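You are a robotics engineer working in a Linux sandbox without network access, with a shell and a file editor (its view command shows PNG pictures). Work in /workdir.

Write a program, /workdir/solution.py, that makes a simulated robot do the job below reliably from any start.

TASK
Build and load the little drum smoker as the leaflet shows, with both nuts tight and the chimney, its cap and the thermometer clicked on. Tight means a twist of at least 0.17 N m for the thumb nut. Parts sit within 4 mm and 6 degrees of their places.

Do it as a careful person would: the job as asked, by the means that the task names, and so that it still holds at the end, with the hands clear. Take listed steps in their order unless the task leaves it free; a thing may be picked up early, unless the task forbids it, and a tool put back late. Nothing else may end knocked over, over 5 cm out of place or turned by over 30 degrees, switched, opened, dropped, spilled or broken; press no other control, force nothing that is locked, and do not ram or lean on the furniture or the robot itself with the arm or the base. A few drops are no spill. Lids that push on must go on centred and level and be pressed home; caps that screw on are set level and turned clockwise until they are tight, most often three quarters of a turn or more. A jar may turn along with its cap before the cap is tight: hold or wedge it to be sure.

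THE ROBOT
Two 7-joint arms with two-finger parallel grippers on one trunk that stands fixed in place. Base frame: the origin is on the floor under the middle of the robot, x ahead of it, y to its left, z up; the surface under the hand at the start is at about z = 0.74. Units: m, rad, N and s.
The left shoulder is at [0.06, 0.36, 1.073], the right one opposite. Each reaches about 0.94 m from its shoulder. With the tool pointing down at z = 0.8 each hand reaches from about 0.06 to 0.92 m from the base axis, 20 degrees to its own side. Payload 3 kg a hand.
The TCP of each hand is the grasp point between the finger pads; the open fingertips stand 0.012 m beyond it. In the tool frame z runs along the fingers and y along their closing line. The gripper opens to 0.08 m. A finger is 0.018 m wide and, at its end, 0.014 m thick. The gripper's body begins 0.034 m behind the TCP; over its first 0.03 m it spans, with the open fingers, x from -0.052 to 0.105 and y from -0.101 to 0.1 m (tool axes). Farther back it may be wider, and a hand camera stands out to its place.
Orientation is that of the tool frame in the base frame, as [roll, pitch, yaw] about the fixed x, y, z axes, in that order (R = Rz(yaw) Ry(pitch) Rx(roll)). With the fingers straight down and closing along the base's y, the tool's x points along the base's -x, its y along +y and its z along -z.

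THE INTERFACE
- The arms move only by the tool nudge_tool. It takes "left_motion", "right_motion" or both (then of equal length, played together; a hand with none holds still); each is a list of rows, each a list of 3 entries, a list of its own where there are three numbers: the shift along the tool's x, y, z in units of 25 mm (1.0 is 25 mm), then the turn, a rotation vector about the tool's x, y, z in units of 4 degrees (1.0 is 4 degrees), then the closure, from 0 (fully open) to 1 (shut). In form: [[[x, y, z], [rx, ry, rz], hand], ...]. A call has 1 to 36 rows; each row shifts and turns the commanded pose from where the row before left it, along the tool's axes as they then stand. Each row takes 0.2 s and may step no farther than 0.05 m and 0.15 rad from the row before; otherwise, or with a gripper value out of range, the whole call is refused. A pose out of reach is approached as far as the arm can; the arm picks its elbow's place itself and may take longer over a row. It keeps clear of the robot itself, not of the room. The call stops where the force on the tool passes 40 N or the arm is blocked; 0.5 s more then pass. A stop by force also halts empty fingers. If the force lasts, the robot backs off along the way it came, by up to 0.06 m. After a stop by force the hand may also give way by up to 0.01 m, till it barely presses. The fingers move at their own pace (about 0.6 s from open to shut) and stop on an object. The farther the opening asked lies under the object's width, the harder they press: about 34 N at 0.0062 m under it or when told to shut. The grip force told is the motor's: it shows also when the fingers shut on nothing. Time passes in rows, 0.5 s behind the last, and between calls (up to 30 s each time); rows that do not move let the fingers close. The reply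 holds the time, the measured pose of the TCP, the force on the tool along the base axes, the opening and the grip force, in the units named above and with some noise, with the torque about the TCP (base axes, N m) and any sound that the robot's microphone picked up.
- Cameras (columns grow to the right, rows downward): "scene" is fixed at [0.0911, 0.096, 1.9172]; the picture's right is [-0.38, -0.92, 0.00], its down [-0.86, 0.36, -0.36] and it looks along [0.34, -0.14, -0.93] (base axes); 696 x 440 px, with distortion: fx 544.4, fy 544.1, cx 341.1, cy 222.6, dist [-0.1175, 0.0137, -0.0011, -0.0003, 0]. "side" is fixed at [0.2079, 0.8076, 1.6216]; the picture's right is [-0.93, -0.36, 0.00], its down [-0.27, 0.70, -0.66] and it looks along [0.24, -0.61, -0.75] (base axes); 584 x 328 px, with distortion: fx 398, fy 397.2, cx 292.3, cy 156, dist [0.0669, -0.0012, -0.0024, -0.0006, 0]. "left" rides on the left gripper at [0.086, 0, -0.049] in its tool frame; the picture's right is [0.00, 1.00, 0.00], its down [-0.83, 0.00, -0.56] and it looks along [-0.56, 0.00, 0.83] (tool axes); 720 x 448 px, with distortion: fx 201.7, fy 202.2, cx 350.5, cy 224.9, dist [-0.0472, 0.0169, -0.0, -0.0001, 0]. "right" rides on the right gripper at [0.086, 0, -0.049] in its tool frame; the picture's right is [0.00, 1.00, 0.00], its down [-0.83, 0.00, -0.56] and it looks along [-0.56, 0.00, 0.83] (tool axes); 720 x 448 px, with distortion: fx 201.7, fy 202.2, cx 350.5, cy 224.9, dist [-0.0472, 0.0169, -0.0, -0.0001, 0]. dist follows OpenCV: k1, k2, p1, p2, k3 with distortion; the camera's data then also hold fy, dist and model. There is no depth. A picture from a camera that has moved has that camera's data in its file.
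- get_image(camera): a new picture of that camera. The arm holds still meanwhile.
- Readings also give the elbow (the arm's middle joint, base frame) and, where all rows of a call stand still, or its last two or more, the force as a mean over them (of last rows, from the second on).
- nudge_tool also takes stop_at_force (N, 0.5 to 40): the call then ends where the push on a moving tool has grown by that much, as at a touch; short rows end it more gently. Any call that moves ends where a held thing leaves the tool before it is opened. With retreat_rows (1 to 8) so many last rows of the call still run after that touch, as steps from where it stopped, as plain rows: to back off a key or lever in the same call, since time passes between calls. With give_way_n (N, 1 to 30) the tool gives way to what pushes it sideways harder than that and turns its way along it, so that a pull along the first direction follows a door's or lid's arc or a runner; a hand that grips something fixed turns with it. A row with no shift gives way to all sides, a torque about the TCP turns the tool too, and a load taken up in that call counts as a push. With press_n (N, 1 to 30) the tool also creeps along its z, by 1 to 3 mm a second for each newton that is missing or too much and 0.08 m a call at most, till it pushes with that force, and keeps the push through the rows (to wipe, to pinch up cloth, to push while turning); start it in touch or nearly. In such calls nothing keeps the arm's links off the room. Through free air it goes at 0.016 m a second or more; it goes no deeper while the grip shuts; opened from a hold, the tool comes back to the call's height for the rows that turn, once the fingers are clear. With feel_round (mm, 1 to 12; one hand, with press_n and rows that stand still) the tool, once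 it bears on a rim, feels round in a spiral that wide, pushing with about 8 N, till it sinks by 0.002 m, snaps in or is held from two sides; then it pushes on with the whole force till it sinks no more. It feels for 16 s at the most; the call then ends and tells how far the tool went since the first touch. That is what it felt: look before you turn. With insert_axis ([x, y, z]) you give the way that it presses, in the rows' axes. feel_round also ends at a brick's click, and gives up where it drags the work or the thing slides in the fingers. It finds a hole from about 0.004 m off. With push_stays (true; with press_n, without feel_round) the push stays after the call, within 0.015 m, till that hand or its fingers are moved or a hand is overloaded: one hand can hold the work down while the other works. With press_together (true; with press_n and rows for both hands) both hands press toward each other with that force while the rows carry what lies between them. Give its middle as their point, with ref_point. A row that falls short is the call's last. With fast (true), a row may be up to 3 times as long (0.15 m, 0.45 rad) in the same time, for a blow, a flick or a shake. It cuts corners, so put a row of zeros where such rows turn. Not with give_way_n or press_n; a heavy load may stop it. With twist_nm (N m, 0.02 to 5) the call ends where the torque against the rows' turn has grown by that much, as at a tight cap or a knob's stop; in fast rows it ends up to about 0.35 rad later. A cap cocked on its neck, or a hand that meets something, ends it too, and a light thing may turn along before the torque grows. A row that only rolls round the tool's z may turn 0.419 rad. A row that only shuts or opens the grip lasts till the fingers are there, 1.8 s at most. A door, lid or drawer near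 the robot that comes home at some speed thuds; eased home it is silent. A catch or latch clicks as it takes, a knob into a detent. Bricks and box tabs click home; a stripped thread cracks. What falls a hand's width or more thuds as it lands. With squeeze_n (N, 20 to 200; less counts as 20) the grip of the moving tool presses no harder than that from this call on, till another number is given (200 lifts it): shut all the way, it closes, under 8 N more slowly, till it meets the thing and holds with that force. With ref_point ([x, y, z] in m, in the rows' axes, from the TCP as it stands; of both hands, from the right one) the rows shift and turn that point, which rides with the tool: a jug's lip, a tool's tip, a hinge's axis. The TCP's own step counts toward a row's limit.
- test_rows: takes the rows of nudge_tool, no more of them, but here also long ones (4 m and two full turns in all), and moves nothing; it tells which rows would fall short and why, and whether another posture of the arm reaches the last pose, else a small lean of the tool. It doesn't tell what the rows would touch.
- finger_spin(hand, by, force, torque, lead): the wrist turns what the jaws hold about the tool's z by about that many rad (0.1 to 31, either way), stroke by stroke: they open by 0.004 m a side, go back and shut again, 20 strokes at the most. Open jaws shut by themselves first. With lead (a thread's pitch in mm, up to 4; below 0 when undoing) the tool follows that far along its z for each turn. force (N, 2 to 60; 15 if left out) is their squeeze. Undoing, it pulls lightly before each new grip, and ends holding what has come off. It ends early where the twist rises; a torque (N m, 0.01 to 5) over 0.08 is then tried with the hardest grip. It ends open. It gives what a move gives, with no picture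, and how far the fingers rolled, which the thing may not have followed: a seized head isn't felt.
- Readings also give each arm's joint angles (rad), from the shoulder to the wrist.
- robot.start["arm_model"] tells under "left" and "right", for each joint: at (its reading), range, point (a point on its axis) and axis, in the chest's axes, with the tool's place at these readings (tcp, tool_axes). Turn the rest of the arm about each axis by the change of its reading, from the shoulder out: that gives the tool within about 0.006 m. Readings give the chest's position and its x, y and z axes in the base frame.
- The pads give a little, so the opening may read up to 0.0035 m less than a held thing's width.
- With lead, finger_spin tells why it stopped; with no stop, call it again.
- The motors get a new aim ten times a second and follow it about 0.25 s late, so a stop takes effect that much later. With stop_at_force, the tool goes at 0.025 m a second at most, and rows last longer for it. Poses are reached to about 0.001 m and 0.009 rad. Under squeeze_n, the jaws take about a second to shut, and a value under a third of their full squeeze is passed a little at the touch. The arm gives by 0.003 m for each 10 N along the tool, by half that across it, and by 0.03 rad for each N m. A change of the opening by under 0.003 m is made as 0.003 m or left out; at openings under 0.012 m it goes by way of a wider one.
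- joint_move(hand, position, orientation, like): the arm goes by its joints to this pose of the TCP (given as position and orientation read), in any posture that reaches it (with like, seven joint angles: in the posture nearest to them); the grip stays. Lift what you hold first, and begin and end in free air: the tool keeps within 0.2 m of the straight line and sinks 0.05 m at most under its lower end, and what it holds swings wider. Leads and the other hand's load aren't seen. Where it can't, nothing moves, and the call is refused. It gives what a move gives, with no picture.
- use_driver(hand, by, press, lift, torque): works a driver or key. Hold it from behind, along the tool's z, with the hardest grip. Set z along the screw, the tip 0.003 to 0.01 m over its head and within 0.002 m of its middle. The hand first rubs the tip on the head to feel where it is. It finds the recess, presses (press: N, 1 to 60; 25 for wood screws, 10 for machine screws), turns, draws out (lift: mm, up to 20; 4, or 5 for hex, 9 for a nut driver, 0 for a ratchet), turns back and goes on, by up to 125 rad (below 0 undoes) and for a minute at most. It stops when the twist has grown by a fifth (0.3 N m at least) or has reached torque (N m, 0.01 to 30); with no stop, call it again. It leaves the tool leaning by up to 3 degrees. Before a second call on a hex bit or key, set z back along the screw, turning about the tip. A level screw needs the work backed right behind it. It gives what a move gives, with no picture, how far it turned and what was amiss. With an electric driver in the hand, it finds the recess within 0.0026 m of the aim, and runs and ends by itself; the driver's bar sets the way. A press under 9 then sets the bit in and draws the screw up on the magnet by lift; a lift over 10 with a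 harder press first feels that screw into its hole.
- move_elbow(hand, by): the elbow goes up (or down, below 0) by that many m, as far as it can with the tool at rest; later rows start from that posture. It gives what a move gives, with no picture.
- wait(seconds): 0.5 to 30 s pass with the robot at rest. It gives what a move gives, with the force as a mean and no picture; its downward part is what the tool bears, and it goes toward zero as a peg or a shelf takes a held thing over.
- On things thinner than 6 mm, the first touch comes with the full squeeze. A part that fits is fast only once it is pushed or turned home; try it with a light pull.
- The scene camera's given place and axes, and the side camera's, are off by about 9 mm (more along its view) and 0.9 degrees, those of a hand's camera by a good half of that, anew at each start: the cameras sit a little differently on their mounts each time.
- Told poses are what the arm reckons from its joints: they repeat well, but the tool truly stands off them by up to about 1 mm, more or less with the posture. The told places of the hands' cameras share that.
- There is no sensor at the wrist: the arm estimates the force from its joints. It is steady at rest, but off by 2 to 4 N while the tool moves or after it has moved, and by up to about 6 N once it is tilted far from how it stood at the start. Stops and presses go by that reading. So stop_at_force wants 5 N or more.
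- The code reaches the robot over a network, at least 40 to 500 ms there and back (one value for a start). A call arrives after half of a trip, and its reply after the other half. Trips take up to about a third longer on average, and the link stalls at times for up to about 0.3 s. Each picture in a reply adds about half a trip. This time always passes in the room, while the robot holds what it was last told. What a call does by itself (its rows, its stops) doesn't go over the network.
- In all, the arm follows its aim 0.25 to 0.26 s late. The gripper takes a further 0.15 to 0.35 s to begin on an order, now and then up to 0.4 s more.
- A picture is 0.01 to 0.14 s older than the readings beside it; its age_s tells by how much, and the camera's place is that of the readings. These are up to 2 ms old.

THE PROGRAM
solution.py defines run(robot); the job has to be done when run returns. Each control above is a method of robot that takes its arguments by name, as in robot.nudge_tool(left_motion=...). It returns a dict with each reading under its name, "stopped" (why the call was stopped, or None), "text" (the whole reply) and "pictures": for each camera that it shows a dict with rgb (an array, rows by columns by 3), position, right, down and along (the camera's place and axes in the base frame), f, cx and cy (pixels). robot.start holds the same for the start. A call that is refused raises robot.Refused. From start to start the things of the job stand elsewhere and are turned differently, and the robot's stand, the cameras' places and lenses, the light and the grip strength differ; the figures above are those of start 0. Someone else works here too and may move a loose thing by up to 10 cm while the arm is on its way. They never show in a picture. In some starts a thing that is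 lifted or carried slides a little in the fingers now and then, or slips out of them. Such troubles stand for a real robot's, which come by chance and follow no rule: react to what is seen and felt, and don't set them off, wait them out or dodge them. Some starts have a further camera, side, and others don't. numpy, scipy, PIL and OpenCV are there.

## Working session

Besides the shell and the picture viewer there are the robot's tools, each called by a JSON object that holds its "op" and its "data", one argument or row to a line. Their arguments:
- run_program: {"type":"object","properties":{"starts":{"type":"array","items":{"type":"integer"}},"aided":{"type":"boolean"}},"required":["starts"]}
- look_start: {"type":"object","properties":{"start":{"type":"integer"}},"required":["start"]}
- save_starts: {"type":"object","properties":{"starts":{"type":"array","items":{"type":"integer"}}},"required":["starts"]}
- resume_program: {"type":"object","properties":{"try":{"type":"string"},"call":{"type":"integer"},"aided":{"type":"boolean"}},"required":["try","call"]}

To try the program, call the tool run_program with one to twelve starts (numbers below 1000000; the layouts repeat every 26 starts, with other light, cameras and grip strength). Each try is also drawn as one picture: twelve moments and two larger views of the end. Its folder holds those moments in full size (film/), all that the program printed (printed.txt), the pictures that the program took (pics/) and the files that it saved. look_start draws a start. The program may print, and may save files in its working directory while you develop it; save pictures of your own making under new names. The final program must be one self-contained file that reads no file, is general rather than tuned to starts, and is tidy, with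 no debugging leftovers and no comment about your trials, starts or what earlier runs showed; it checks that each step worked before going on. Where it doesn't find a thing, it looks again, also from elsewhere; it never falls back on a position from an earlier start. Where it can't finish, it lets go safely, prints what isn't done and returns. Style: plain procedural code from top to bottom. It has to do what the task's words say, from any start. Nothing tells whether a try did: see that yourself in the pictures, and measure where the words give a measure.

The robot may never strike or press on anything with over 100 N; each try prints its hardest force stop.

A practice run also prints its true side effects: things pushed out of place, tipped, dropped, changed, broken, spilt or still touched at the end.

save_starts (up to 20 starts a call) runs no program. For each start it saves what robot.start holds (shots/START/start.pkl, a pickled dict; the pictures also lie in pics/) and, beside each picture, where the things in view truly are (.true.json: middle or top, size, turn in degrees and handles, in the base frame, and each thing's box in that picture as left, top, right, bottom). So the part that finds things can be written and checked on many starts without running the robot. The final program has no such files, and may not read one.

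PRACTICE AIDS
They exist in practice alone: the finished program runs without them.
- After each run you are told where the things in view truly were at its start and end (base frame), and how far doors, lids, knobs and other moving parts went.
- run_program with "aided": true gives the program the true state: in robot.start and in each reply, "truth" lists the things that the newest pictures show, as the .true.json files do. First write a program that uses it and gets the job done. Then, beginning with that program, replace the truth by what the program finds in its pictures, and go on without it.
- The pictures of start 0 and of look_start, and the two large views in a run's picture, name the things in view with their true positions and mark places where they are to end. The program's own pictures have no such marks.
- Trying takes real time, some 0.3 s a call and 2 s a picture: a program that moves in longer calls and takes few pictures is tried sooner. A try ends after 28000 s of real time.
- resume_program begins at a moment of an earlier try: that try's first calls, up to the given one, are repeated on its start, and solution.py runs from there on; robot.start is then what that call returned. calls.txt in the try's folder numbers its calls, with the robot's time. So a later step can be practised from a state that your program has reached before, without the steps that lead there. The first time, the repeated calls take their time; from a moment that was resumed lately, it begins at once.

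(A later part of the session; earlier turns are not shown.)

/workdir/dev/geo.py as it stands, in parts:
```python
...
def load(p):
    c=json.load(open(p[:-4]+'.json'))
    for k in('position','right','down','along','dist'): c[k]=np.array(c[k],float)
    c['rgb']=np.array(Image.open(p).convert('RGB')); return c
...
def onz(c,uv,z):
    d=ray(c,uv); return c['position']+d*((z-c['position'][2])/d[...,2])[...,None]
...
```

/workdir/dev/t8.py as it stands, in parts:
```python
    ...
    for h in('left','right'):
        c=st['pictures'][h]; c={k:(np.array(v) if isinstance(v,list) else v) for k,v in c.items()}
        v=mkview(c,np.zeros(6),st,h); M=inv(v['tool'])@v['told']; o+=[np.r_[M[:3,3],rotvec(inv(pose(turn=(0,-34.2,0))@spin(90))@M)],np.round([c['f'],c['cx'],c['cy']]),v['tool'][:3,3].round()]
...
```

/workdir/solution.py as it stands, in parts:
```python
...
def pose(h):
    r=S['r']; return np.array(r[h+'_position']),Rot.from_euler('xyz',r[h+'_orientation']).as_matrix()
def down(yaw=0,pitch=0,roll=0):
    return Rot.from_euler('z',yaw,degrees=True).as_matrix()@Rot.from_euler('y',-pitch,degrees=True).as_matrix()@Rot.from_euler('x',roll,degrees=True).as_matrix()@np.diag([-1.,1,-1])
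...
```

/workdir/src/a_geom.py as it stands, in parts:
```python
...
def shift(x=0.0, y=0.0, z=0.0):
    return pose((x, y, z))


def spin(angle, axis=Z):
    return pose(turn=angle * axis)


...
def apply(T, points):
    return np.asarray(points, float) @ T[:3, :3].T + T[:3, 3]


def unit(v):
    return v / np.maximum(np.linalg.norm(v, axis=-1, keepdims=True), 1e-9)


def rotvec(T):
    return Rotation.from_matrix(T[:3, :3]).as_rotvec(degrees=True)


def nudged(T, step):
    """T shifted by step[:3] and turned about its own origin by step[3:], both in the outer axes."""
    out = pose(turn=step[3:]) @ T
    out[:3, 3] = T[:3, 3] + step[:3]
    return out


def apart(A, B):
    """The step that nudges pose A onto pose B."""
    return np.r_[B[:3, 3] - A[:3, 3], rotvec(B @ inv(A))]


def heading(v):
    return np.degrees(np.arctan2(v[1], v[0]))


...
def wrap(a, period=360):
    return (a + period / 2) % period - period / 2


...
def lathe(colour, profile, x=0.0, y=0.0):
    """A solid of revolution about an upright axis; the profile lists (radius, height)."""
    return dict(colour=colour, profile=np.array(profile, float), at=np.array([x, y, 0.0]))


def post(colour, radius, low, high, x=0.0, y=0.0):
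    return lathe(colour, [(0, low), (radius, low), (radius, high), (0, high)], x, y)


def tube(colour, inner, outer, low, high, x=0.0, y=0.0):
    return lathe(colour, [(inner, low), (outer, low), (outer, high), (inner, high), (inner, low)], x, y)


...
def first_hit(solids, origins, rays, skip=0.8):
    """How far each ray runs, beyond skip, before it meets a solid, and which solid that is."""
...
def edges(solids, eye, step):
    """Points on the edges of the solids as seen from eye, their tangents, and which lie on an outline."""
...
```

```bash
cd /workdir; cat > src/c_motion.py <<'E'


# ---------------------------------------------------------------- moving

HANDS = 'left', 'right'
SHOULDER = dict(left=np.array([60, 360, 1073]), right=np.array([60, -360, 1073]))
MID_YAW = dict(left=-45, right=45)
DOWN = spin(180, Y)
CAMERA = pose((86.15, 0, -48.65), -34.2 * Y) @ spin(90)

now = {}
bias = dict(left=np.zeros(6), right=np.zeros(6))
opening = dict(left=80, right=80)
sounds = []


class Trouble(Exception):
    """A step did not go as planned."""


def call(control, **arguments):
    now['reading'] = reply = getattr(now['robot'], control)(**arguments)
    sounds.extend(str(value) for name, value in reply.items() if 'sound' in name and value)
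    return reply


def told_tool(hand):
    T = shift(*np.multiply(now['reading'][hand + '_position'], 1000))
    T[:3, :3] = Rotation.from_euler('xyz', now['reading'][hand + '_orientation']).as_matrix()
    return T


def tool(hand):
    return nudged(told_tool(hand), bias[hand])


def gap(hand):
    return 1000 * now['reading'][hand + '_finger_gap']


def pointing(place, yaw=0.0, pitch=0.0):
    """The tool pointing down. At yaw 0 its camera is on the robot's side; pitch lowers the camera."""
    return pose(place, yaw * Z) @ spin(-pitch, Y) @ DOWN


def raised(T, height):
    return shift(z=height) @ T


def wrist_yaw(hand, T):
    """The yaw of the tool, counted within the range that the last joint has at this place."""
    _, _, z, w = Rotation.from_matrix((T @ DOWN)[:3, :3]).as_quat()
    middle = heading(T[:3, 3] - SHOULDER[hand]) + MID_YAW[hand]
    return middle + wrap(2 * heading((w, z)) - middle)


def way(hand, start, goals, step, turn):
    """The poses on straight lines through the goals, at most step and turn apart."""
    poses = []
    for goal in goals:
        yaw = wrist_yaw(hand, goal) - wrist_yaw(hand, start)
        yaw = wrap(yaw) if abs(wrap(yaw)) < 25 else yaw
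        lean = rotvec(spin(-yaw) @ goal @ inv(start))
        move = goal[:3, 3] - start[:3, 3]
        n = int(max(np.linalg.norm(move) / step, np.hypot(yaw, np.linalg.norm(lean)) / turn) + 1)
        for part in np.arange(1, n + 1) / n:
            T = spin(part * yaw) @ pose(turn=part * lean) @ start
            T[:3, 3] = start[:3, 3] + part * move
            poses.append(T)
        start = goal
    return poses


def rows(hand, poses, start=None):
    steps = [inv(a) @ b for a, b in zip([tool(hand) if start is None else start] + poses, poses)]
    return [[(T[:3, 3] / 25).tolist(), (rotvec(T) / 4).tolist(), 1 - opening[hand] / 80] for T in steps]


def play(hand, poses, **options):
    """Runs the tool through the poses and tells whether something stopped it."""
    motion = rows(hand, poses)
    for first in range(0, len(motion), 36):
        if call('nudge_tool', **{hand + '_motion': motion[first:first + 36]}, **options)['stopped']:
            return True
    return False


def miss(hand, goal):
    step = apart(tool(hand), goal)
    return np.linalg.norm(step[:3]) + np.linalg.norm(step[3:])


def move(hand, *goals, step=35, within=6.0):
    if play(hand, way(hand, tool(hand), goals, step, 7)):
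        raise Trouble(f'the {hand} hand met something on its way')
    for _ in range(3):
        if within < miss(hand, goals[-1]) < 25:
            play(hand, way(hand, tool(hand), goals[-1:], 10, 3))
    if miss(hand, goals[-1]) > max(within, 5):
        raise Trouble(f'the {hand} hand fell short')


def feel(hand, goal, force=6):
    """Goes slowly toward the goal and tells whether it touched something."""
    return play(hand, way(hand, tool(hand), [goal], 2.5, 2), stop_at_force=force)


def set_opening(hand, width, **options):
    opening[hand] = float(np.clip(width, 0, 80))
    play(hand, [tool(hand)], **options)


def reaches(hand, *goals):
    poses = way(hand, tool(hand), goals, 250, 45)
    try:
        reply = now['robot'].test_rows(**{hand + '_motion': rows(hand, poses)})
    except now['robot'].Refused:
        return False
    return not any('fall short' in name for name in reply)
E
cat > dev/build.sh <<'E'
#!/bin/bash
# build.sh [extra files...]: src/*.py + extras -> solution.py
cd /workdir; cat src/*.py "$@" > solution.py; python -m py_compile solution.py && wc -l solution.py
E
chmod +x dev/build.sh
cat > dev/x1.py <<'E'

def run(robot):
    now['robot']=robot; now['reading']=robot.start
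    h='right'; np.set_printoptions(precision=1,suppress=True)
    move('left',pointing((450,500,1100)))
    set_opening(h,0)
    def probe(yaw,d,y,z0=815):
        S=np.array([617,-61,0.]); R=pointing((0,0,0),yaw)
        p=S-apply(R,(d,y,0)); p[2]=z0
        move(h,pointing(p,yaw),within=1.2)
        t=feel(h,raised(pointing(p,yaw),772-z0),5); T=tool(h)
        print(d,y,t,apply(inv(T),(617,-61,839)),now['reading'][h+'_wrist_force'],flush=True)
        move(h,pointing(p,yaw))
    move(h,pointing((617,-61,900),-90),pointing((617,-61,850),-90),within=1)
    print(feel(h,pointing((617,-61,840),-90),5),tool(h)[:3,3])
    move(h,pointing((617,-61,880),-90),pointing((617,-111,880),-90))
    for d,y in [(42,0),(50,0),(60,0),(70,0),(80,0),(88,0),(96,0),(102,0),(107,0),(112,0),(96,8),(96,13),(96,18),(96,23),(96,-8),(96,-13),(96,-18),(96,-23),(65,10),(65,16),(65,22),(65,-16)]: probe(-90,d,y)
    move(h,pointing((617,-120,920),-90),pointing((617,-111,920),90))
    for d,y in [(-36,0),(-42,0),(-47,0),(-51,0),(-55,0),(-59,0),(-47,12),(-47,18),(-47,23),(-47,28),(-47,-12),(-47,-18),(-47,-23),(-47,-28)]: probe(90,d,y)
    print(now['reading']['text'][-400:])
E
dev/build.sh dev/x1.py
```

```text
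293 solution.py
```

{"op": "run_program", "data": {
  "starts": [0]
}}

```text
start 0: the program crashed; ended at 9 s after 3 calls; force stops 1, the hardest at 40 N; side effects: none; picture: runs/008_start0/film.png
truly, at the start (base frame, m): charcoal basket middle [0.438, -0.307, 0.762], turned 93.0 degrees; briquette middle [0.725, -0.139, 0.769], turned -84.0 degrees; briquette middle [0.665, -0.139, 0.769], turned -124.0 degrees; briquette middle [0.551, -0.165, 0.769], turned -143.0 degrees; briquette middle [0.39, -0.141, 0.769], turned -10.0 degrees; hickory chunk middle [0.456, -0.203, 0.771], turned -74.0 degrees; smoker drum middle [0.505, 0.456, 0.812], turned -4.0 degrees; hanging rod middle [0.411, 0.12, 0.767], turned -90.0 degrees; hanging rod middle [0.466, 0.12, 0.767], turned -90.0 degrees; sausage hanger middle [0.537, 0.26, 0.817], turned 0.0 degrees; sausage hanger middle [0.577, 0.26, 0.817], turned 0.0 degrees; sausage hanger middle [0.617, 0.26, 0.817], turned 0.0 degrees; sausage hanger middle [0.657, 0.26, 0.817], turned 0.0 degrees; smoker lid middle [0.707, -0.313, 0.785], turned -146.0 degrees; thumb nut middle [0.373, 0.0, 0.763], turned 140.0 degrees; thumb nut middle [0.472, -0.005, 0.763], turned -90.0 degrees
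truly, at the end (base frame, m): charcoal basket middle [0.438, -0.307, 0.762], turned 93.0 degrees; briquette middle [0.725, -0.139, 0.769], turned -84.0 degrees; briquette middle [0.665, -0.139, 0.769], turned -124.0 degrees; briquette middle [0.551, -0.165, 0.769], turned -143.0 degrees; briquette middle [0.39, -0.141, 0.769], turned -10.0 degrees; hickory chunk middle [0.456, -0.203, 0.771], turned -74.0 degrees; smoker drum middle [0.505, 0.456, 0.812], turned -4.0 degrees; hanging rod middle [0.411, 0.12, 0.767], turned -90.0 degrees; hanging rod middle [0.466, 0.12, 0.767], turned -90.0 degrees; sausage hanger middle [0.537, 0.26, 0.817], turned 0.0 degrees; sausage hanger middle [0.577, 0.26, 0.817], turned 0.0 degrees; sausage hanger middle [0.617, 0.26, 0.817], turned 0.0 degrees; sausage hanger middle [0.657, 0.26, 0.817], turned 0.0 degrees; smoker lid middle [0.707, -0.313, 0.785], turned -146.0 degrees; thumb nut middle [0.373, 0.0, 0.763], turned 140.0 degrees; thumb nut middle [0.472, -0.005, 0.763], turned -90.0 degrees
Traceback (most recent call last):
  File "solution.py", line 287, in run
    move(h,pointing((617,-61,900),-90),pointing((617,-61,850),-90),within=1)
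    ~~~~^^^^^^^^^^^^^^^^^^^^^^^^^^^^^^^^^^^^^^^^^^^^^^^^^^^^^^^^^^^^^^^^^^^^
  File "solution.py", line 249, in move
    raise Trouble(f'the {hand} hand met something on its way')
<run_path>.Trouble: the right hand met something on its way
```

```bash
cd /workdir; ls runs/008_start0 runs/008_start0/film; cat runs/008_start0/calls.txt
```

```text
runs/008_start0:
calls.txt
film
film.png
pics
printed.txt
solution.py

runs/008_start0/film:
00_0s.png
01_0s.png
02_0s.png
03_8s.png
04_8s.png
05_8s.png
06_8s.png
07_8s.png
08_8s.png
09_9s.png
10_9s.png
11_9s.png
1 2.5 s nudge_tool
2 4.2 s nudge_tool
3 8.4 s nudge_tool
```

View /workdir/runs/008_start0/film.png

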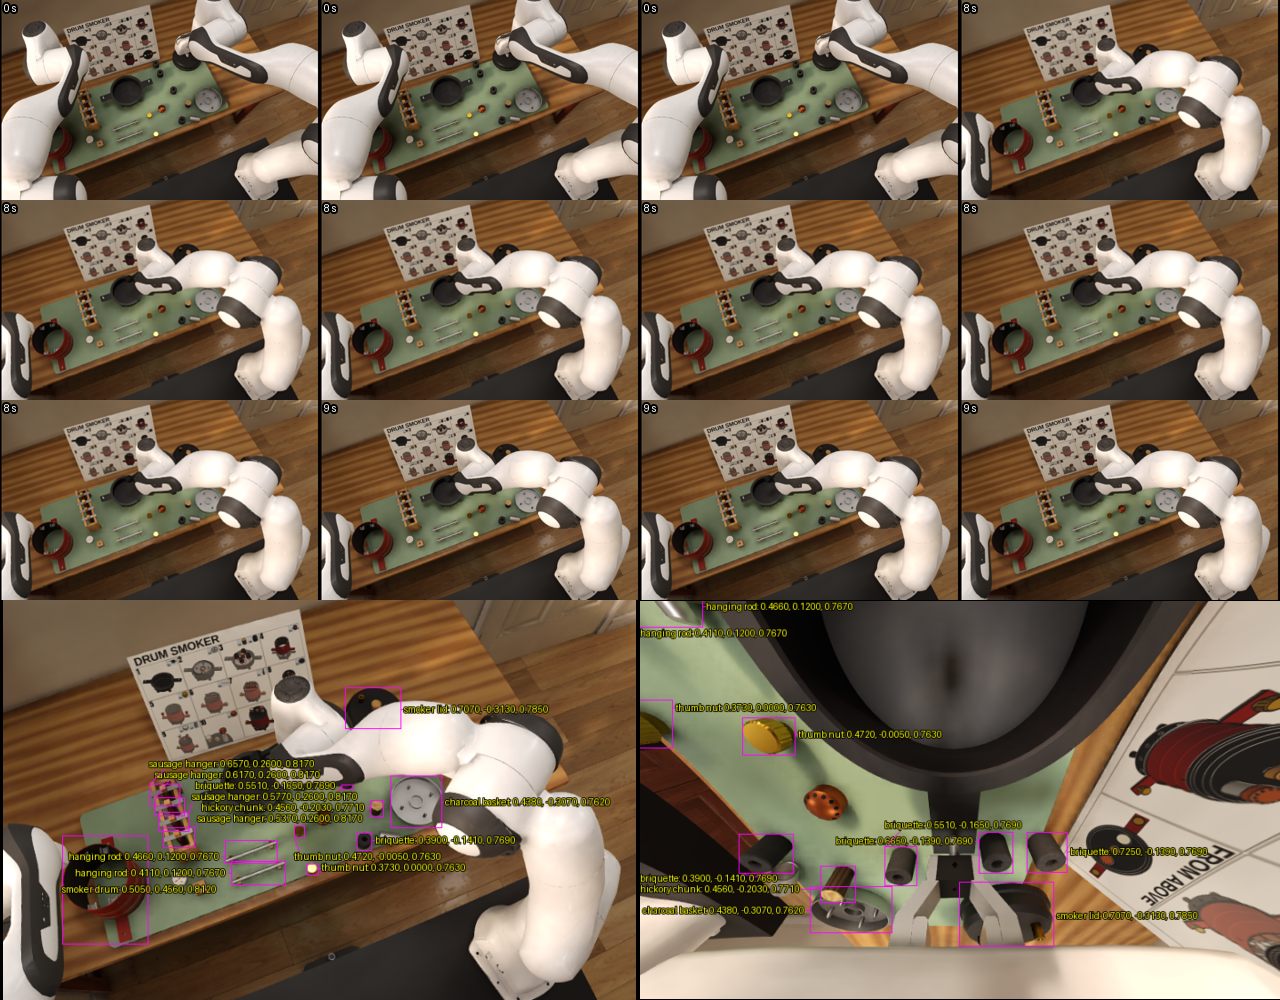

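```bash
cd /workdir; sed -i 's/pointing((617,-61,850),-90),within=1)/pointing((617,-61,865),-90),within=1)/' dev/x1.py; dev/build.sh dev/x1.py
```

```text
293 solution.py
```

{"op": "run_program", "data": {
  "starts": [0]
}}

```text
start 0: the program ran to its end; ended at 280 s after 138 calls; force stops 0; side effects: none; picture: runs/009_start0/film.png
truly, at the start (base frame, m): charcoal basket middle [0.438, -0.307, 0.762], turned 93.0 degrees; briquette middle [0.725, -0.139, 0.769], turned -84.0 degrees; briquette middle [0.665, -0.139, 0.769], turned -124.0 degrees; briquette middle [0.551, -0.165, 0.769], turned -143.0 degrees; briquette middle [0.39, -0.141, 0.769], turned -10.0 degrees; hickory chunk middle [0.456, -0.203, 0.771], turned -74.0 degrees; smoker drum middle [0.505, 0.456, 0.812], turned -4.0 degrees; hanging rod middle [0.411, 0.12, 0.767], turned -90.0 degrees; hanging rod middle [0.466, 0.12, 0.767], turned -90.0 degrees; sausage hanger middle [0.537, 0.26, 0.817], turned 0.0 degrees; sausage hanger middle [0.577, 0.26, 0.817], turned 0.0 degrees; sausage hanger middle [0.617, 0.26, 0.817], turned 0.0 degrees; sausage hanger middle [0.657, 0.26, 0.817], turned 0.0 degrees; smoker lid middle [0.707, -0.313, 0.785], turned -146.0 degrees; thumb nut middle [0.373, 0.0, 0.763], turned 140.0 degrees; thumb nut middle [0.472, -0.005, 0.763], turned -90.0 degrees
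truly, at the end (base frame, m): charcoal basket middle [0.438, -0.307, 0.762], turned 93.0 degrees; briquette middle [0.725, -0.139, 0.769], turned -84.0 degrees; briquette middle [0.669, -0.136, 0.769], turned -125.0 degrees; briquette middle [0.551, -0.165, 0.769], turned -143.0 degrees; briquette middle [0.39, -0.141, 0.769], turned -10.0 degrees; hickory chunk middle [0.456, -0.203, 0.771], turned -74.0 degrees; smoker drum middle [0.505, 0.456, 0.812], turned -4.0 degrees; hanging rod middle [0.411, 0.12, 0.767], turned -90.0 degrees; hanging rod middle [0.466, 0.12, 0.767], turned -90.0 degrees; sausage hanger middle [0.537, 0.26, 0.817], turned 0.0 degrees; sausage hanger middle [0.577, 0.26, 0.817], turned 0.0 degrees; sausage hanger middle [0.617, 0.26, 0.817], turned 0.0 degrees; sausage hanger middle [0.657, 0.26, 0.817], turned 0.0 degrees; smoker lid middle [0.707, -0.313, 0.785], turned -146.0 degrees; thumb nut middle [0.373, 0.0, 0.763], turned 140.0 degrees; thumb nut middle [0.472, -0.005, 0.763], turned -90.0 degrees
True [616.9 -60.1 852.7]
42 0 False [ 41.4   0.3 -67.6] [-1.0, 0.4, 0.1]
50 0 False [ 50.2  -0.5 -66.2] [-0.5, -0.4, 0.5]
60 0 True [ 60.   -0.6 -65.9] [-1.2, -1.0, -0.2]
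70 0 True [ 70.4   0.5 -65.8] [1.1, -0.1, -1.1]
80 0 True [ 79.6   0.3 -56.9] [-1.0, 0.2, 1.5]
88 0 True [ 87.5   0.  -51.4] [0.6, 1.3, 0.6]
96 0 True [ 97.2  -0.6 -48. ] [-0.5, -2.5, 0.4]
102 0 True [103.3  -0.5 -57. ] [-1.2, -1.1, -0.9]
107 0 True [108.   -0.4 -63.8] [0.0, -0.4, -0.5]
112 0 False [112.    0.1 -66.7] [-0.7, 1.0, 0.1]
96 8 True [ 96.   8. -48.] [-0.7, 0.5, -0.6]
96 13 True [ 95.4  13.6 -47.7] [-0.8, -0.6, 0.1]
96 18 False [ 95.8  18.  -66. ] [-0.7, 0.7, 2.2]
96 23 False [ 96.5  23.1 -66. ] [0.5, 0.5, 1.2]
96 -8 True [ 96.8  -8.5 -47.7] [0.0, 1.2, -1.0]
96 -13 True [ 96.2 -13.5 -48. ] [-1.5, -0.8, 0.4]
96 -18 True [ 96.3 -17.9 -65.7] [-1.4, 0.2, -0.2]
96 -23 True [ 96.  -22.7 -65.6] [0.8, -1.4, 0.4]
65 10 False [ 64.7  10.2 -66.1] [-0.8, 1.2, 0.6]
65 16 True [ 64.7  16.  -65.7] [-0.4, 1.4, -0.2]
65 22 True [ 64.6  22.8 -65.9] [-0.2, -0.2, -0.1]
65 -16 False [ 65.4 -16.7 -66. ] [-1.0, -0.3, 1.5]
-36 0 True [-36.5  -0.3 -43.8] [0.0, 1.5, -0.2]
-42 0 True [-42.   -0.3 -43.9] [0.8, 0.2, -1.1]
-47 0 True [-46.3  -0.4 -44. ] [0.3, -1.3, -0.6]
-51 0 True [-50.7   0.1 -44. ] [0.0, -0.7, -0.3]
-55 0 True [-54.8  -0.2 -61.6] [0.2, 0.0, 0.6]
-59 0 True [-60.2   1.7 -61.9] [0.6, 0.7, -0.2]
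-47 12 True [-47.   11.4 -43.8] [-0.9, -0.5, -0.5]
-47 18 True [-47.   18.5 -44.8] [-0.6, -0.2, 0.3]
-47 23 True [-47.1  24.2 -61.8] [-0.9, 0.2, -1.1]
-47 28 True [-47.1  28.3 -62. ] [-0.3, -0.1, 0.4]
-47 -12 True [-47.2 -11.8 -43.8] [-0.9, 0.8, 0.0]
-47 -18 True [-46.7 -17.4 -43.8] [-0.3, -0.2, -0.2]
-47 -23 True [-48.1 -22.7 -61.9] [-1.4, 0.1, -0.4]
-47 -28 True [-47.5 -27.9 -61.8] [-0.8, 0.4, -0.1]

right_wrist_force: [-0.9, -1.1, -1.8]
right_torque: [0.13, -0.14, 0.01]
right_finger_gap: 0.0
right_finger_force: 25.3
right_joint angles: [0.257, 0.529, 0.185, 2.07, -0.185, 0.564, -1.0]
right_elbow: [0.278, -0.2868, 1.3051]
right joints allow a turn about the tool's z of: [3.84, -3.142]
chest position: [0.0001, -0.0, 1.0731]
chest axes: [[1.0, 0.0, -0.0001], [0.0, 1.0, 0.0], [0.0001, 0.0, 1.0]]
```

```bash
cd /workdir; cat > dev/x1.py <<'E'

def run(robot):
    now['robot']=robot; now['reading']=robot.start
    h='right'; np.set_printoptions(precision=1,suppress=True)
    move('left',pointing((450,500,1100)))
    set_opening(h,0)
    def probe(yaw,d,y,z0=860):
        S=np.array([617,-61,0.]); R=pointing((0,0,0),yaw)
        p=S-apply(R,(d,y,0)); p[2]=z0
        move(h,pointing(p,yaw),within=1.2)
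        t=feel(h,raised(pointing(p,yaw),790-z0),5); T=tool(h)
        print(d,y,t,apply(inv(T),(617,-61,840.3)),'ear z %.1f'%apply(inv(T),(617,-61,822.5))[2],flush=True)
        move(h,pointing(p,yaw))
    move(h,pointing((617,-61,900),0))
    for d,y in [(0,14),(0,18),(0,22),(0,26),(0,30),(0,33),(0,36),(0,40),(0,44),(0,50),(0,70),(0,90),(0,99),(0,103),(10,33),(13,33),(16,33),(-10,33),(-13,33),(-16,33),(18,70),(24,70),(30,70),(34,70),(-18,70),(-24,70),(-30,70),(24,95),(-24,95)]: probe(0,d,y)
    set_opening(h,80)
    for d,y in [(0,73),(0,78),(0,84),(0,90)]: probe(0,d,y)
E
dev/build.sh dev/x1.py
```

```text
290 solution.py
```

{"op": "run_program", "data": {
  "starts": [0]
}}

```text
start 0: the program ran to its end; ended at 298 s after 124 calls; force stops 0; side effects: none; picture: runs/010_start0/film.png
truly, at the start (base frame, m): charcoal basket middle [0.438, -0.307, 0.762], turned 93.0 degrees; briquette middle [0.725, -0.139, 0.769], turned -84.0 degrees; briquette middle [0.665, -0.139, 0.769], turned -124.0 degrees; briquette middle [0.551, -0.165, 0.769], turned -143.0 degrees; briquette middle [0.39, -0.141, 0.769], turned -10.0 degrees; hickory chunk middle [0.456, -0.203, 0.771], turned -74.0 degrees; smoker drum middle [0.505, 0.456, 0.812], turned -4.0 degrees; hanging rod middle [0.411, 0.12, 0.767], turned -90.0 degrees; hanging rod middle [0.466, 0.12, 0.767], turned -90.0 degrees; sausage hanger middle [0.537, 0.26, 0.817], turned 0.0 degrees; sausage hanger middle [0.577, 0.26, 0.817], turned 0.0 degrees; sausage hanger middle [0.617, 0.26, 0.817], turned 0.0 degrees; sausage hanger middle [0.657, 0.26, 0.817], turned 0.0 degrees; smoker lid middle [0.707, -0.313, 0.785], turned -146.0 degrees; thumb nut middle [0.373, 0.0, 0.763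], turned 140.0 degrees; thumb nut middle [0.472, -0.005, 0.763], turned -90.0 degrees
truly, at the end (base frame, m): charcoal basket middle [0.438, -0.307, 0.762], turned 93.0 degrees; briquette middle [0.725, -0.139, 0.769], turned -84.0 degrees; briquette middle [0.665, -0.139, 0.769], turned -124.0 degrees; briquette middle [0.551, -0.165, 0.769], turned -143.0 degrees; briquette middle [0.39, -0.141, 0.769], turned -10.0 degrees; hickory chunk middle [0.456, -0.203, 0.771], turned -74.0 degrees; smoker drum middle [0.505, 0.456, 0.812], turned -4.0 degrees; hanging rod middle [0.411, 0.12, 0.767], turned -90.0 degrees; hanging rod middle [0.466, 0.12, 0.767], turned -90.0 degrees; sausage hanger middle [0.537, 0.26, 0.817], turned 0.0 degrees; sausage hanger middle [0.577, 0.26, 0.817], turned 0.0 degrees; sausage hanger middle [0.617, 0.26, 0.817], turned 0.0 degrees; sausage hanger middle [0.657, 0.26, 0.817], turned 0.0 degrees; smoker lid middle [0.707, -0.313, 0.785], turned -146.0 degrees; thumb nut middle [0.373, 0.0, 0.763], turned 140.0 degrees; thumb nut middle [0.472, -0.005, 0.763], turned -90.0 degrees
0 14 True [ 0.6 13.9 12.1] ear z 29.9
0 18 True [-1.2 17.3 -6. ] ear z 11.8
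0 22 True [-0.8 22.1 -6.1] ear z 11.7
0 26 True [-0.3 25.5 -5.9] ear z 11.9
0 30 True [  0.7  30.8 -25.6] ear z -7.8
0 33 True [  0.5  33.  -29.3] ear z -11.5
0 36 True [  0.2  36.1 -34.4] ear z -16.6
0 40 True [  0.4  40.2 -34.5] ear z -16.7
0 44 True [ -0.1  44.2 -34.2] ear z -16.4
0 50 True [ -0.2  50.1 -34.6] ear z -16.8
0 70 True [  0.2  69.5 -34.4] ear z -16.6
0 90 True [  0.3  89.7 -34.7] ear z -16.9
0 99 True [  0.5  99.1 -39.7] ear z -21.9
0 103 False [  0.6 103.  -48.1] ear z -30.3
10 33 True [ 10.5  33.5 -30.4] ear z -12.6
13 33 True [ 13.8  33.4 -30.2] ear z -12.4
16 33 True [ 16.6  33.3 -30. ] ear z -12.2
-10 33 True [ -9.   32.4 -28.4] ear z -10.6
-13 33 True [-13.1  33.8 -30.6] ear z -12.8
-16 33 True [-15.9  32.9 -29.3] ear z -11.5
18 70 True [ 19.4  70.8 -36.7] ear z -18.9
24 70 True [ 23.9  70.3 -41.8] ear z -24.0
30 70 True [ 31.   69.5 -41.9] ear z -24.1
34 70 True [ 34.1  69.2 -42. ] ear z -24.2
-18 70 True [-18.   69.9 -35.7] ear z -17.9
-24 70 False [-24.3  70.9 -50.3] ear z -32.5
-30 70 False [-30.   70.2 -49.2] ear z -31.4
24 95 True [ 24.9  94.5 -42.3] ear z -24.5
-24 95 False [-23.5  95.2 -50.4] ear z -32.6
0 73 True [  0.2  73.1 -27.9] ear z -10.1
0 78 True [  1.7  77.7 -34.4] ear z -16.6
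0 84 True [ -0.9  83.4 -34.5] ear z -16.7
0 90 True [ -0.3  90.1 -34.5] ear z -16.7
```

```bash
cd /workdir
cat > src/b_parts.py <<'E'


# ---------------------------------------------------------------- the kit
# Each part has its origin in the middle of its foot and z upward. On the smoker, x runs toward the right ear.

def both(make):
    return [make(-1), make(1)]


def ears(colour, start, low):
    return both(lambda s: box(colour, (s * start, s * 132), (-15, 15), (low, low + 3)))


def saddle(s, y):
    xs = s * 54, s * (66 if y else 72)
    return [box('steel', xs, (y - 7.4, y + 7.4), (94.5, 97))] + both(
        lambda t: box('steel', xs, (y + t * 7.4, y + t * 9.7), (94.5, 106)))


PEGS = (42, 0), (0, 42), (-42, 0), (0, -42)
SHAPES = {
    'base': [lathe('black', [(0, 24), (71.5, 24), (71.5, 67), (80, 67), (80, 70), (69, 70), (69, 26), (0, 26)])]
    + ears('black', 79, 67) + both(lambda s: post('steel', 2.8, 70, 87.5, s * 116)),
    'basket': [lathe('steel', [(0, 0), (66, 0), (66, 20), (64, 20), (64, 3), (0, 3)]), tube('steel', 15.5, 18, 3, 11)]
    + [lathe('steel', [(0, 3), (3.7, 3), (3.7, 14), (1.2, 21), (0, 21)], *at) for at in PEGS],
    'briquette': [tube('black', 6.4, 16, 0, 34)],
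    'chunk': [post('bark', 14, 0, 38)],
    'drum': [tube('red', 72.5, 75, 0, 120)] + ears('red', 74, 0)
    + both(lambda s: post('hole', 4, 2.9, 3.05, s * 116))
    + [solid for s in (-1, 1) for y in (-24, 24) for solid in saddle(s, y)],
    'nut': [lathe('brass', [(0, 0), (7.5, 0), (7.5, 8), (12.4, 8), (12.4, 21.5), (0, 21.5)])],
    'rod': [post('steel', 5, -65, 65)],
    'hanger': [box('wood', (-7, 7), (-7, 7), (1.5, 18)), box('steel', (-6.2, 6.2), (-34, 34), (0, 1.5)),
               lathe('red', [(0, -85), (7, -82), (10.7, -74), (10.7, -21), (7, -13), (0, -10)])],
    'lid': [lathe('black', [(0, 0), (79.5, 0), (79.5, 10), (75, 12), (75, 30), (68, 38), (0, 38)]),
            post('black', 6, 38, 49), post('wood', 13, 49, 66),
            tube('brass', 3, 8, 38, 58, -46), post('black', 12, 38, 48, 45)],
    'thermometer': [lathe('steel', [(0, 0), (2.2, 0), (2.2, 18), (5.4, 18), (5.4, 26), (17.5, 26), (17.5, 37),
                                    (0, 37)])],
    'chimney': [tube('steel', 12, 14.5, 0, 48)],
    'cap': [lathe('copper', [(0, 0), (18.2, 0), (18.2, 12), (14, 16.7), (7, 19), (0, 20)])],
}


def hand_solids(width):
    """The gripper with its camera and wrist, in the tool's axes."""
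    solids = [box('hand', (-19, 19), (-101, 101), (-34.4, -100)), box('hand', (-28, 36), (-98, 98), (-42, -100)),
              box('hand', (-52, 0), (-19, 19), (-42.7, -100)), post('hand', 52, -300, -100)]
    solids += [box('camera', xs, (-14, 14), (z, -100)) for xs, z in (((86, 100), -46.5), ((72, 105), -53),
                                                                     ((36, 110), -61))]
    for half, out, zs in (9.5, 14, (12.3, -4)), (12, 20, (-4, -14)), (14, 26, (-14, -24)), (15, 32, (-24, -35)):
        solids += both(lambda s: box('hand', (-half, half), (s * width / 2, s * (width / 2 + out)), zs))
    return solids


def thing(kind, T):
    return dict(kind=kind, pose=T, solids=SHAPES[kind])
E
cat > src/d_see.py <<'E'


# ---------------------------------------------------------------- pictures

mount = dict(left=np.eye(4), right=np.eye(4))


def make_view(hand, picture):
    told = shift(*np.multiply(picture['position'], 1000))
    told[:3, :3] = Rotation.from_matrix(np.c_[picture['right'], picture['down'], picture['along']]).as_matrix()
    view = dict(hand=hand, tool=told @ inv(CAMERA), gap=gap(hand), image=np.float32(picture['rgb']),
                focal=np.array([picture['f'], picture['fy']]), centre=np.array([picture['cx'], picture['cy']]),
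                dist=picture['dist'][:4])
    view['grain'] = grain(view['image'])
    bias[hand] = apart(told_tool(hand), view['tool'])
    return view


def look(hand):
    return make_view(hand, now['robot'].get_image(camera=hand)['pictures'][hand])


def grain(image):
    """For each pixel the direction of its edge, as the cosine and sine of twice its angle; weak edges count less."""
    smooth = cv2.GaussianBlur(np.sqrt(image + 6), (0, 0), 0.8)
    gx, gy = (cv2.Sobel(smooth, -1, *order) for order in ((1, 0), (0, 1)))
    xx, yy, xy = (product.sum(2) for product in (gx * gx, gy * gy, gx * gy))
    return np.dstack([xx - yy, 2 * xy]) / (xx + yy + 4 * np.median(xx + yy) + 6)[..., None]


def camera(view):
    return view['tool'] @ mount[view['hand']] @ CAMERA


def project(view, points):
    x, y, z = np.moveaxis(apply(inv(camera(view)), points), -1, 0)
    x, y = np.clip([x, y] / np.maximum(z, 1e-3), -2.5, 2.5)
    k1, k2, p1, p2 = view['dist']
    r = x * x + y * y
    scale = 1 + k1 * r + k2 * r * r + 2 * (p1 * y + p2 * x)
    return np.stack([x * scale + p2 * r, y * scale + p1 * r], -1) * view['focal'] + view['centre']


def sample(image, pixels):
    pixels = np.float32(pixels)
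    flat = pixels.reshape(-1, 2)
    padded = np.resize(flat, (len(flat) // 1000 + 1, 1000, 2))
    values = cv2.remap(image, padded, None, cv2.INTER_LINEAR)
    return values.reshape(padded.size // 2, -1)[:len(flat)].reshape(*pixels.shape[:-1], -1)


def in_picture(view, pixels):
    return ((pixels > 4) & (pixels < np.array(view['image'].shape[1::-1]) - 5)).all(-1)


def extent(solids):
    """The middle and the radius of a ball around the solids."""
    corners = []
    for solid in solids:
        if 'low' in solid:
            corners += [solid['low'], solid['high']]
        else:
            r, z = solid['profile'].T
            corners += [solid['at'] + (-r.max(), -r.max(), z.min()), solid['at'] + (r.max(), r.max(), z.max())]
    return (np.min(corners, 0) + np.max(corners, 0)) / 2, np.linalg.norm(np.ptp(corners, axis=0)) / 2


def in_sight(view, points, things):
    """Which points the camera sees past its own hand and the things."""
    eye = camera(view)[:3, 3]
    seen = in_picture(view, project(view, points))
    rays, lengths = unit(eye - points), np.linalg.norm(eye - points, axis=1)
    hand = dict(pose=view['tool'], solids=[s for s in hand_solids(view['gap']) if s['colour'] == 'hand'])
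    for other in [hand] + things:
        middle, radius = extent(other['solids'])
        near = seen & (np.linalg.norm(np.cross(apply(other['pose'], middle) - points, rays), axis=1) < radius)
        if near.any():
            T = inv(other['pose'])
            seen[near] = first_hit(other['solids'], apply(T, points[near]), rays[near] @ T[:3, :3].T)[0] > lengths[near]
    return seen


def seen_edges(part, view, others, spacing=3.0):
    """The part's edges that show in the view, about spacing pixels apart: points, tangents, outline marks."""
    eye = apply(inv(part['pose']), camera(view)[:3, 3])
    step = max(spacing * np.linalg.norm(eye) / view['focal'][0], extent(part['solids'])[1] / 25)
    points, tangents, outline = edges(part['solids'], eye, step)
    seen = in_sight(view, apply(part['pose'], points), others + [part])
    return points[seen], tangents[seen], outline[seen]


def normals(view, points, tangents):
    pixels = project(view, points)
    along = unit(project(view, points + 0.1 * tangents) - pixels)
    return pixels, along[..., ::-1] * (-1, 1)


def edge_support(view, points, tangents, shifts):
    """For each shift of the points, how well the picture's edges run along them, as a sum over the points."""
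    across = normals(view, points, tangents)[1]
    wanted = np.c_[across[:, 0] ** 2 - across[:, 1] ** 2, 2 * across.prod(1)]
    return (sample(view['grain'], project(view, points + shifts[:, None])) * wanted).sum((1, 2))


def edge_offsets(view, points, tangents, reach):
    """Rows for a least-squares fit: pixels per mm of each point, pixels to the nearest edge, and a weight."""
    pixels, across = normals(view, points, tangents)
    offsets = np.arange(-reach - 1.5, reach + 1.6, 0.5)
    line = pixels[:, None] + offsets[:, None] * across[:, None]
    colours = sum(sample(view['image'], line + side * across[:, None, ::-1] * (-1, 1)) for side in (-1.2, 0, 1.2)) / 3
    slope = np.linalg.norm(colours[:, 4:] - colours[:, :-4] + colours[:, 3:-1] - colours[:, 1:-3], axis=2) / 3
    before, here, after, offsets = slope[:, :-2], slope[:, 1:-1], slope[:, 2:], offsets[3:-3]
    merit = ((here >= after) & (here > before)) * np.sqrt(here) * np.exp(-1.5 * (offsets / reach) ** 2)
    best = np.arange(len(points)), merit.argmax(1)
    found = offsets[best[1]] + ((before - after) / np.minimum(before - 2 * here + after, -1e-6))[best].clip(-2, 2) / 4
    rates = np.stack([((project(view, points + 0.01 * e) - pixels) * across).sum(1) * 100 for e in (X, Y, Z)], 1)
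    return rates, found, (merit[best] > 0) * np.clip(here[best] / 15, 0, 1) ** 2


def pose_rates(rates, points, T):
    """Pixels per step of the pose T that carries the points."""
    return np.c_[rates, np.radians(np.cross(points - T[:3, 3], rates))]


def robust_step(rates, offsets, weights, reach, drift, leeway):
    """The step that best explains the offsets, while drift plus step stays within about leeway."""
    step, stiffness = np.zeros(len(drift)), 2 / np.square(leeway)
    for _ in range(5):
        trust = weights / (1 + (3 * (offsets - rates @ step) / reach) ** 2) ** 2
        step = np.linalg.solve(rates.T @ (rates * trust[:, None]) + np.diag(stiffness),
                               rates.T @ (trust * offsets) - stiffness * drift)
    return step


def grid(half, step, heights=(0,)):
    line = np.arange(-half, half + step / 2, step)
    return np.stack(np.meshgrid(line, line, heights), -1).reshape(-1, 3)


def scan(part, views, others, shifts):
    """The share of the part's edges that the views bear out, for each shift of the part."""
    total, count = np.zeros(len(shifts)), 15
    for view in views:
        points, tangents, _ = seen_edges(part, view, others, 5)
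        if len(points):
            total += edge_support(view, apply(part['pose'], points), tangents @ part['pose'][:3, :3].T, shifts)
            count += len(points)
    return total / count


def fit(part, views, others, leeway, reaches=(4, 3, 2, 1.5)):
    """The part, moved so that its edges lie on those in the views; leeway is in mm and degrees."""
    T = part['pose']
    for reach in reaches:
        found = []
        for view in views:
            points, tangents, _ = seen_edges(dict(part, pose=T), view, others)
            if len(points):
                points = apply(T, points)
                rates, offsets, weights = edge_offsets(view, points, tangents @ T[:3, :3].T, reach)
                found.append((pose_rates(rates, points, T), offsets, weights))
        if found:
            T = nudged(T, robust_step(*map(np.concatenate, zip(*found)), reach, apart(part['pose'], T), leeway))
    part = dict(part, pose=T)
    return dict(part, support=scan(part, views, others, np.zeros((1, 3)))[0])
E
cat > dev/common.py <<'E'
import sys,glob,pickle,json,time,os
for f in sorted(glob.glob('/workdir/src/*.py')): exec(compile('\n'*0+open(f).read(),f,'exec'))
from PIL import Image, ImageDraw
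np.set_printoptions(precision=2,suppress=True,linewidth=170)
def start_views(s):
    st=pickle.load(open(f'/workdir/shots/{s}/start.pkl','rb')); now['reading']=st
    return [make_view(h,st['pictures'][h]) for h in HANDS]
def truth(s):
    out={}
    for f in glob.glob(f'/workdir/shots/{s%26}/pics/*.true.json'):
        for t in json.load(open(f))['things']: out[t['name'],tuple(t['centre'])]=t
    return list(out.values())
def true_base(s):
    h=[t['centre'] for t in truth(s) if 'hanger' in t['name']]; return np.mean(h,0)[:2]*1000+[20,-205] if len(h)==4 else np.full(2,np.nan)
def overlay(items,out,size=380,cols=4,full=False):
    tiles=[]
    for v,parts,*label in items:
        U=[]
        for p in parts:
            P,_,O=seen_edges(p,v,[q for q in parts if q is not p]); U.append(project(v,apply(p['pose'],P)))
        u=np.vstack(U)
        if len(u)<3 and not full: continue
        if full: c=np.array([360,224]); k=size/720; wh=(size,int(448*k)); r=np.array([360,224])
        else: c=(u.min(0)+u.max(0))/2; r=max((u.max(0)-u.min(0)).max()/2+8,20); k=size/(2*r); wh=(size,size); r=np.array([r,r])
        im=cv2.warpAffine(np.uint8(v['image']),np.array([[-k,0,k*(c[0]+r[0])],[0,-k,k*(c[1]+r[1])]]),wh,flags=cv2.INTER_CUBIC)
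        im=(255*(im/255.)**0.75).astype(np.uint8)
        for i,uu in enumerate(U):
            for p in uu: cv2.circle(im,tuple(np.round(k*(c+r-p)*8).astype(int).tolist()),7,[(0,255,255),(255,0,255),(60,120,255)][i%3],-1,cv2.LINE_AA,3)
        if label: cv2.putText(im,str(label[0]),(3,14),0,0.45,(255,255,0),1,cv2.LINE_AA)
        tiles.append(im)
    while len(tiles)%cols: tiles.append(np.zeros_like(tiles[0]))
    Image.fromarray(np.vstack([np.hstack(tiles[i:i+cols]) for i in range(0,len(tiles),cols)])).save(out)
E
cat > dev/t9.py <<'E'
from common import *
for s in range(26):
    vs=start_views(s); t0=time.time(); o=[]
    for v in vs:
        best=[]
        for at in grid(200,100)+(600,50,752):
            sh=grid(50,4); p=thing('base',pose(at,-90*Z)); sc=scan(p,[v],[],sh); best.append((sc.max(),at+sh[sc.argmax()]))
        best.sort(key=lambda b:-b[0]); p=fit(thing('base',pose(best[0][1],-90*Z)),[v],[],(20,20,10,1,1,5))
        far=[b[0] for b in best if np.linalg.norm(b[1]-best[0][1])>40][0]
        o+=['%.2f %.2f %.2f'%(best[0][0],far,p['support']),p['pose'][:3,3].round()-np.r_[true_base(s),752]]
    print(s,*o,'%.1f'%(time.time()-t0))
E
cd dev; python t9.py
```

```text
0 0.60 0.34 0.67 [ 6. -3.  3.] 0.46 0.21 0.60 [  2.   3. -10.] 0.6
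1 0.52 0.22 0.58 [-1. -6. -3.] 0.35 0.30 0.54 [ -2.   5. -10.] 0.7
2 0.56 0.22 0.63 [7. 0. 4.] 0.53 0.17 0.61 [-13.   1.  -1.] 0.8
3 0.46 0.21 0.64 [  5.   4. -11.] 0.53 0.23 0.55 [2. 2. 1.] 0.7
4 0.55 0.19 0.71 [-2. -3.  1.] 0.47 0.21 0.54 [10.  5. -8.] 0.6
5 0.51 0.20 0.69 [0. 5. 2.] 0.50 0.20 0.57 [9. 2. 1.] 0.7
6 0.46 0.19 0.50 [-3. -2. -6.] 0.50 0.17 0.56 [ 2. 10. -7.] 0.9
7 0.40 0.15 0.69 [-4.  6. -9.] 0.43 0.20 0.53 [ 5. -5. -5.] 0.8
8 0.51 0.16 0.63 [-3.  0.  7.] 0.52 0.22 0.57 [ 2.  6. -3.] 0.8
9 0.48 0.20 0.61 [-8. -3.  8.] 0.51 0.20 0.57 [-7.  4. -2.] 0.9
10 0.42 0.30 0.65 [ 3.  2. -9.] 0.48 0.22 0.58 [ 2. -1. -9.] 0.8
11 0.55 0.22 0.64 [5. 0. 5.] 0.44 0.16 0.63 [-9. -1. -4.] 0.8
12 0.58 0.23 0.64 [ 4. -1.  4.] 0.54 0.18 0.54 [4. 5. 1.] 0.7
13 0.51 0.21 0.69 [-7.  4. -8.] 0.42 0.17 0.58 [  3.   7. -14.] 0.7
14 0.58 0.14 0.68 [-0. -7.  6.] 0.53 0.22 0.57 [-0. -1. -7.] 0.7
15 0.46 0.25 0.52 [10.  7. -5.] 0.51 0.22 0.57 [-9.  2.  3.] 0.5
16 0.56 0.21 0.64 [-4. -4.  3.] 0.45 0.25 0.56 [18. -5. -9.] 0.6
17 0.56 0.17 0.70 [ 0. -1. -4.] 0.39 0.18 0.48 [0. 3. 0.] 0.6
18 0.38 0.13 0.59 [  8.   1. -11.] 0.49 0.22 0.55 [ 4.  1. -4.] 0.6
19 0.56 0.17 0.66 [0. 0. 0.] 0.55 0.22 0.57 [3. 3. 2.] 0.6
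20 0.54 0.31 0.66 [-8. -5.  3.] 0.47 0.19 0.60 [-12.   6.  -3.] 0.6
21 0.55 0.20 0.68 [ 3. -1.  0.] 0.42 0.18 0.54 [-5. -5.  1.] 0.6
22 0.56 0.18 0.68 [ 2. -5. -2.] 0.56 0.20 0.59 [ 4. -1.  1.] 0.6
23 0.61 0.20 0.65 [-1. -3.  2.] 0.55 0.19 0.63 [ 0.  4. -5.] 0.7
24 0.60 0.18 0.61 [ 1. -6.  1.] 0.45 0.24 0.57 [-13.   3.   5.] 0.6
25 0.53 0.20 0.58 [ 1.  6. -2.] 0.38 0.25 0.50 [-6. -7. -9.] 0.6
```

```bash
cd /workdir; cat > dev/x1.py <<'E'

def run(robot):
    now['robot']=robot; now['reading']=robot.start
    vs=[make_view(h,robot.start['pictures'][h]) for h in HANDS]
    best=[]
    for v in vs:
        for at in grid(200,100)+(600,50,752):
            sh=grid(50,4); p=thing('base',pose(at,-90*Z)); sc=scan(p,[v],[],sh); best.append((sc.max(),at+sh[sc.argmax()]))
    B=max(best,key=lambda b:b[0])[1]
    park=dict(left=pointing((400,450,1100)),right=pointing((400,-450,1100)))
    move('left',park['left'])
    for h,s in('right',-1),('left',1):
        for dx,dy,z,yaw,pitch in (-70,0,190,0,0),(-50,0,210,60,0),(0,80,190,-80,0),(20,110,230,0,-20),(20,270,230,0,-20),(0,420,230,-30,-20),(-190,420,230,0,-20),(-190,260,230,0,-20),(-190,100,230,0,-20):
            T=pointing(B+(dx,s*dy,z),s*yaw,pitch)
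            st=play(h,way(h,tool(h),[T],35,7))
            if st or miss(h,T)>5: print(h,dx,dy,st,round(miss(h,T)))
            look(h)
        move(h,park[h])
E
dev/build.sh dev/x1.py; cd dev; python - <<'E'
import geo,numpy as np
c=geo.load('../shots/0/pics/000_left.png')
for uv in((577/1.1,(830-492)/1.1),(790/1.1,(595-492)/1.1),(50/1.1,(833-492)/1.1)): print(geo.onz(c,np.array(uv),0.74))
E
```

```text
513 solution.py
[1.15272614 0.84638549 0.74      ]
[0.56703332 0.84036288 0.74      ]
[ 1.15900385 -0.75795132  0.74      ]
```

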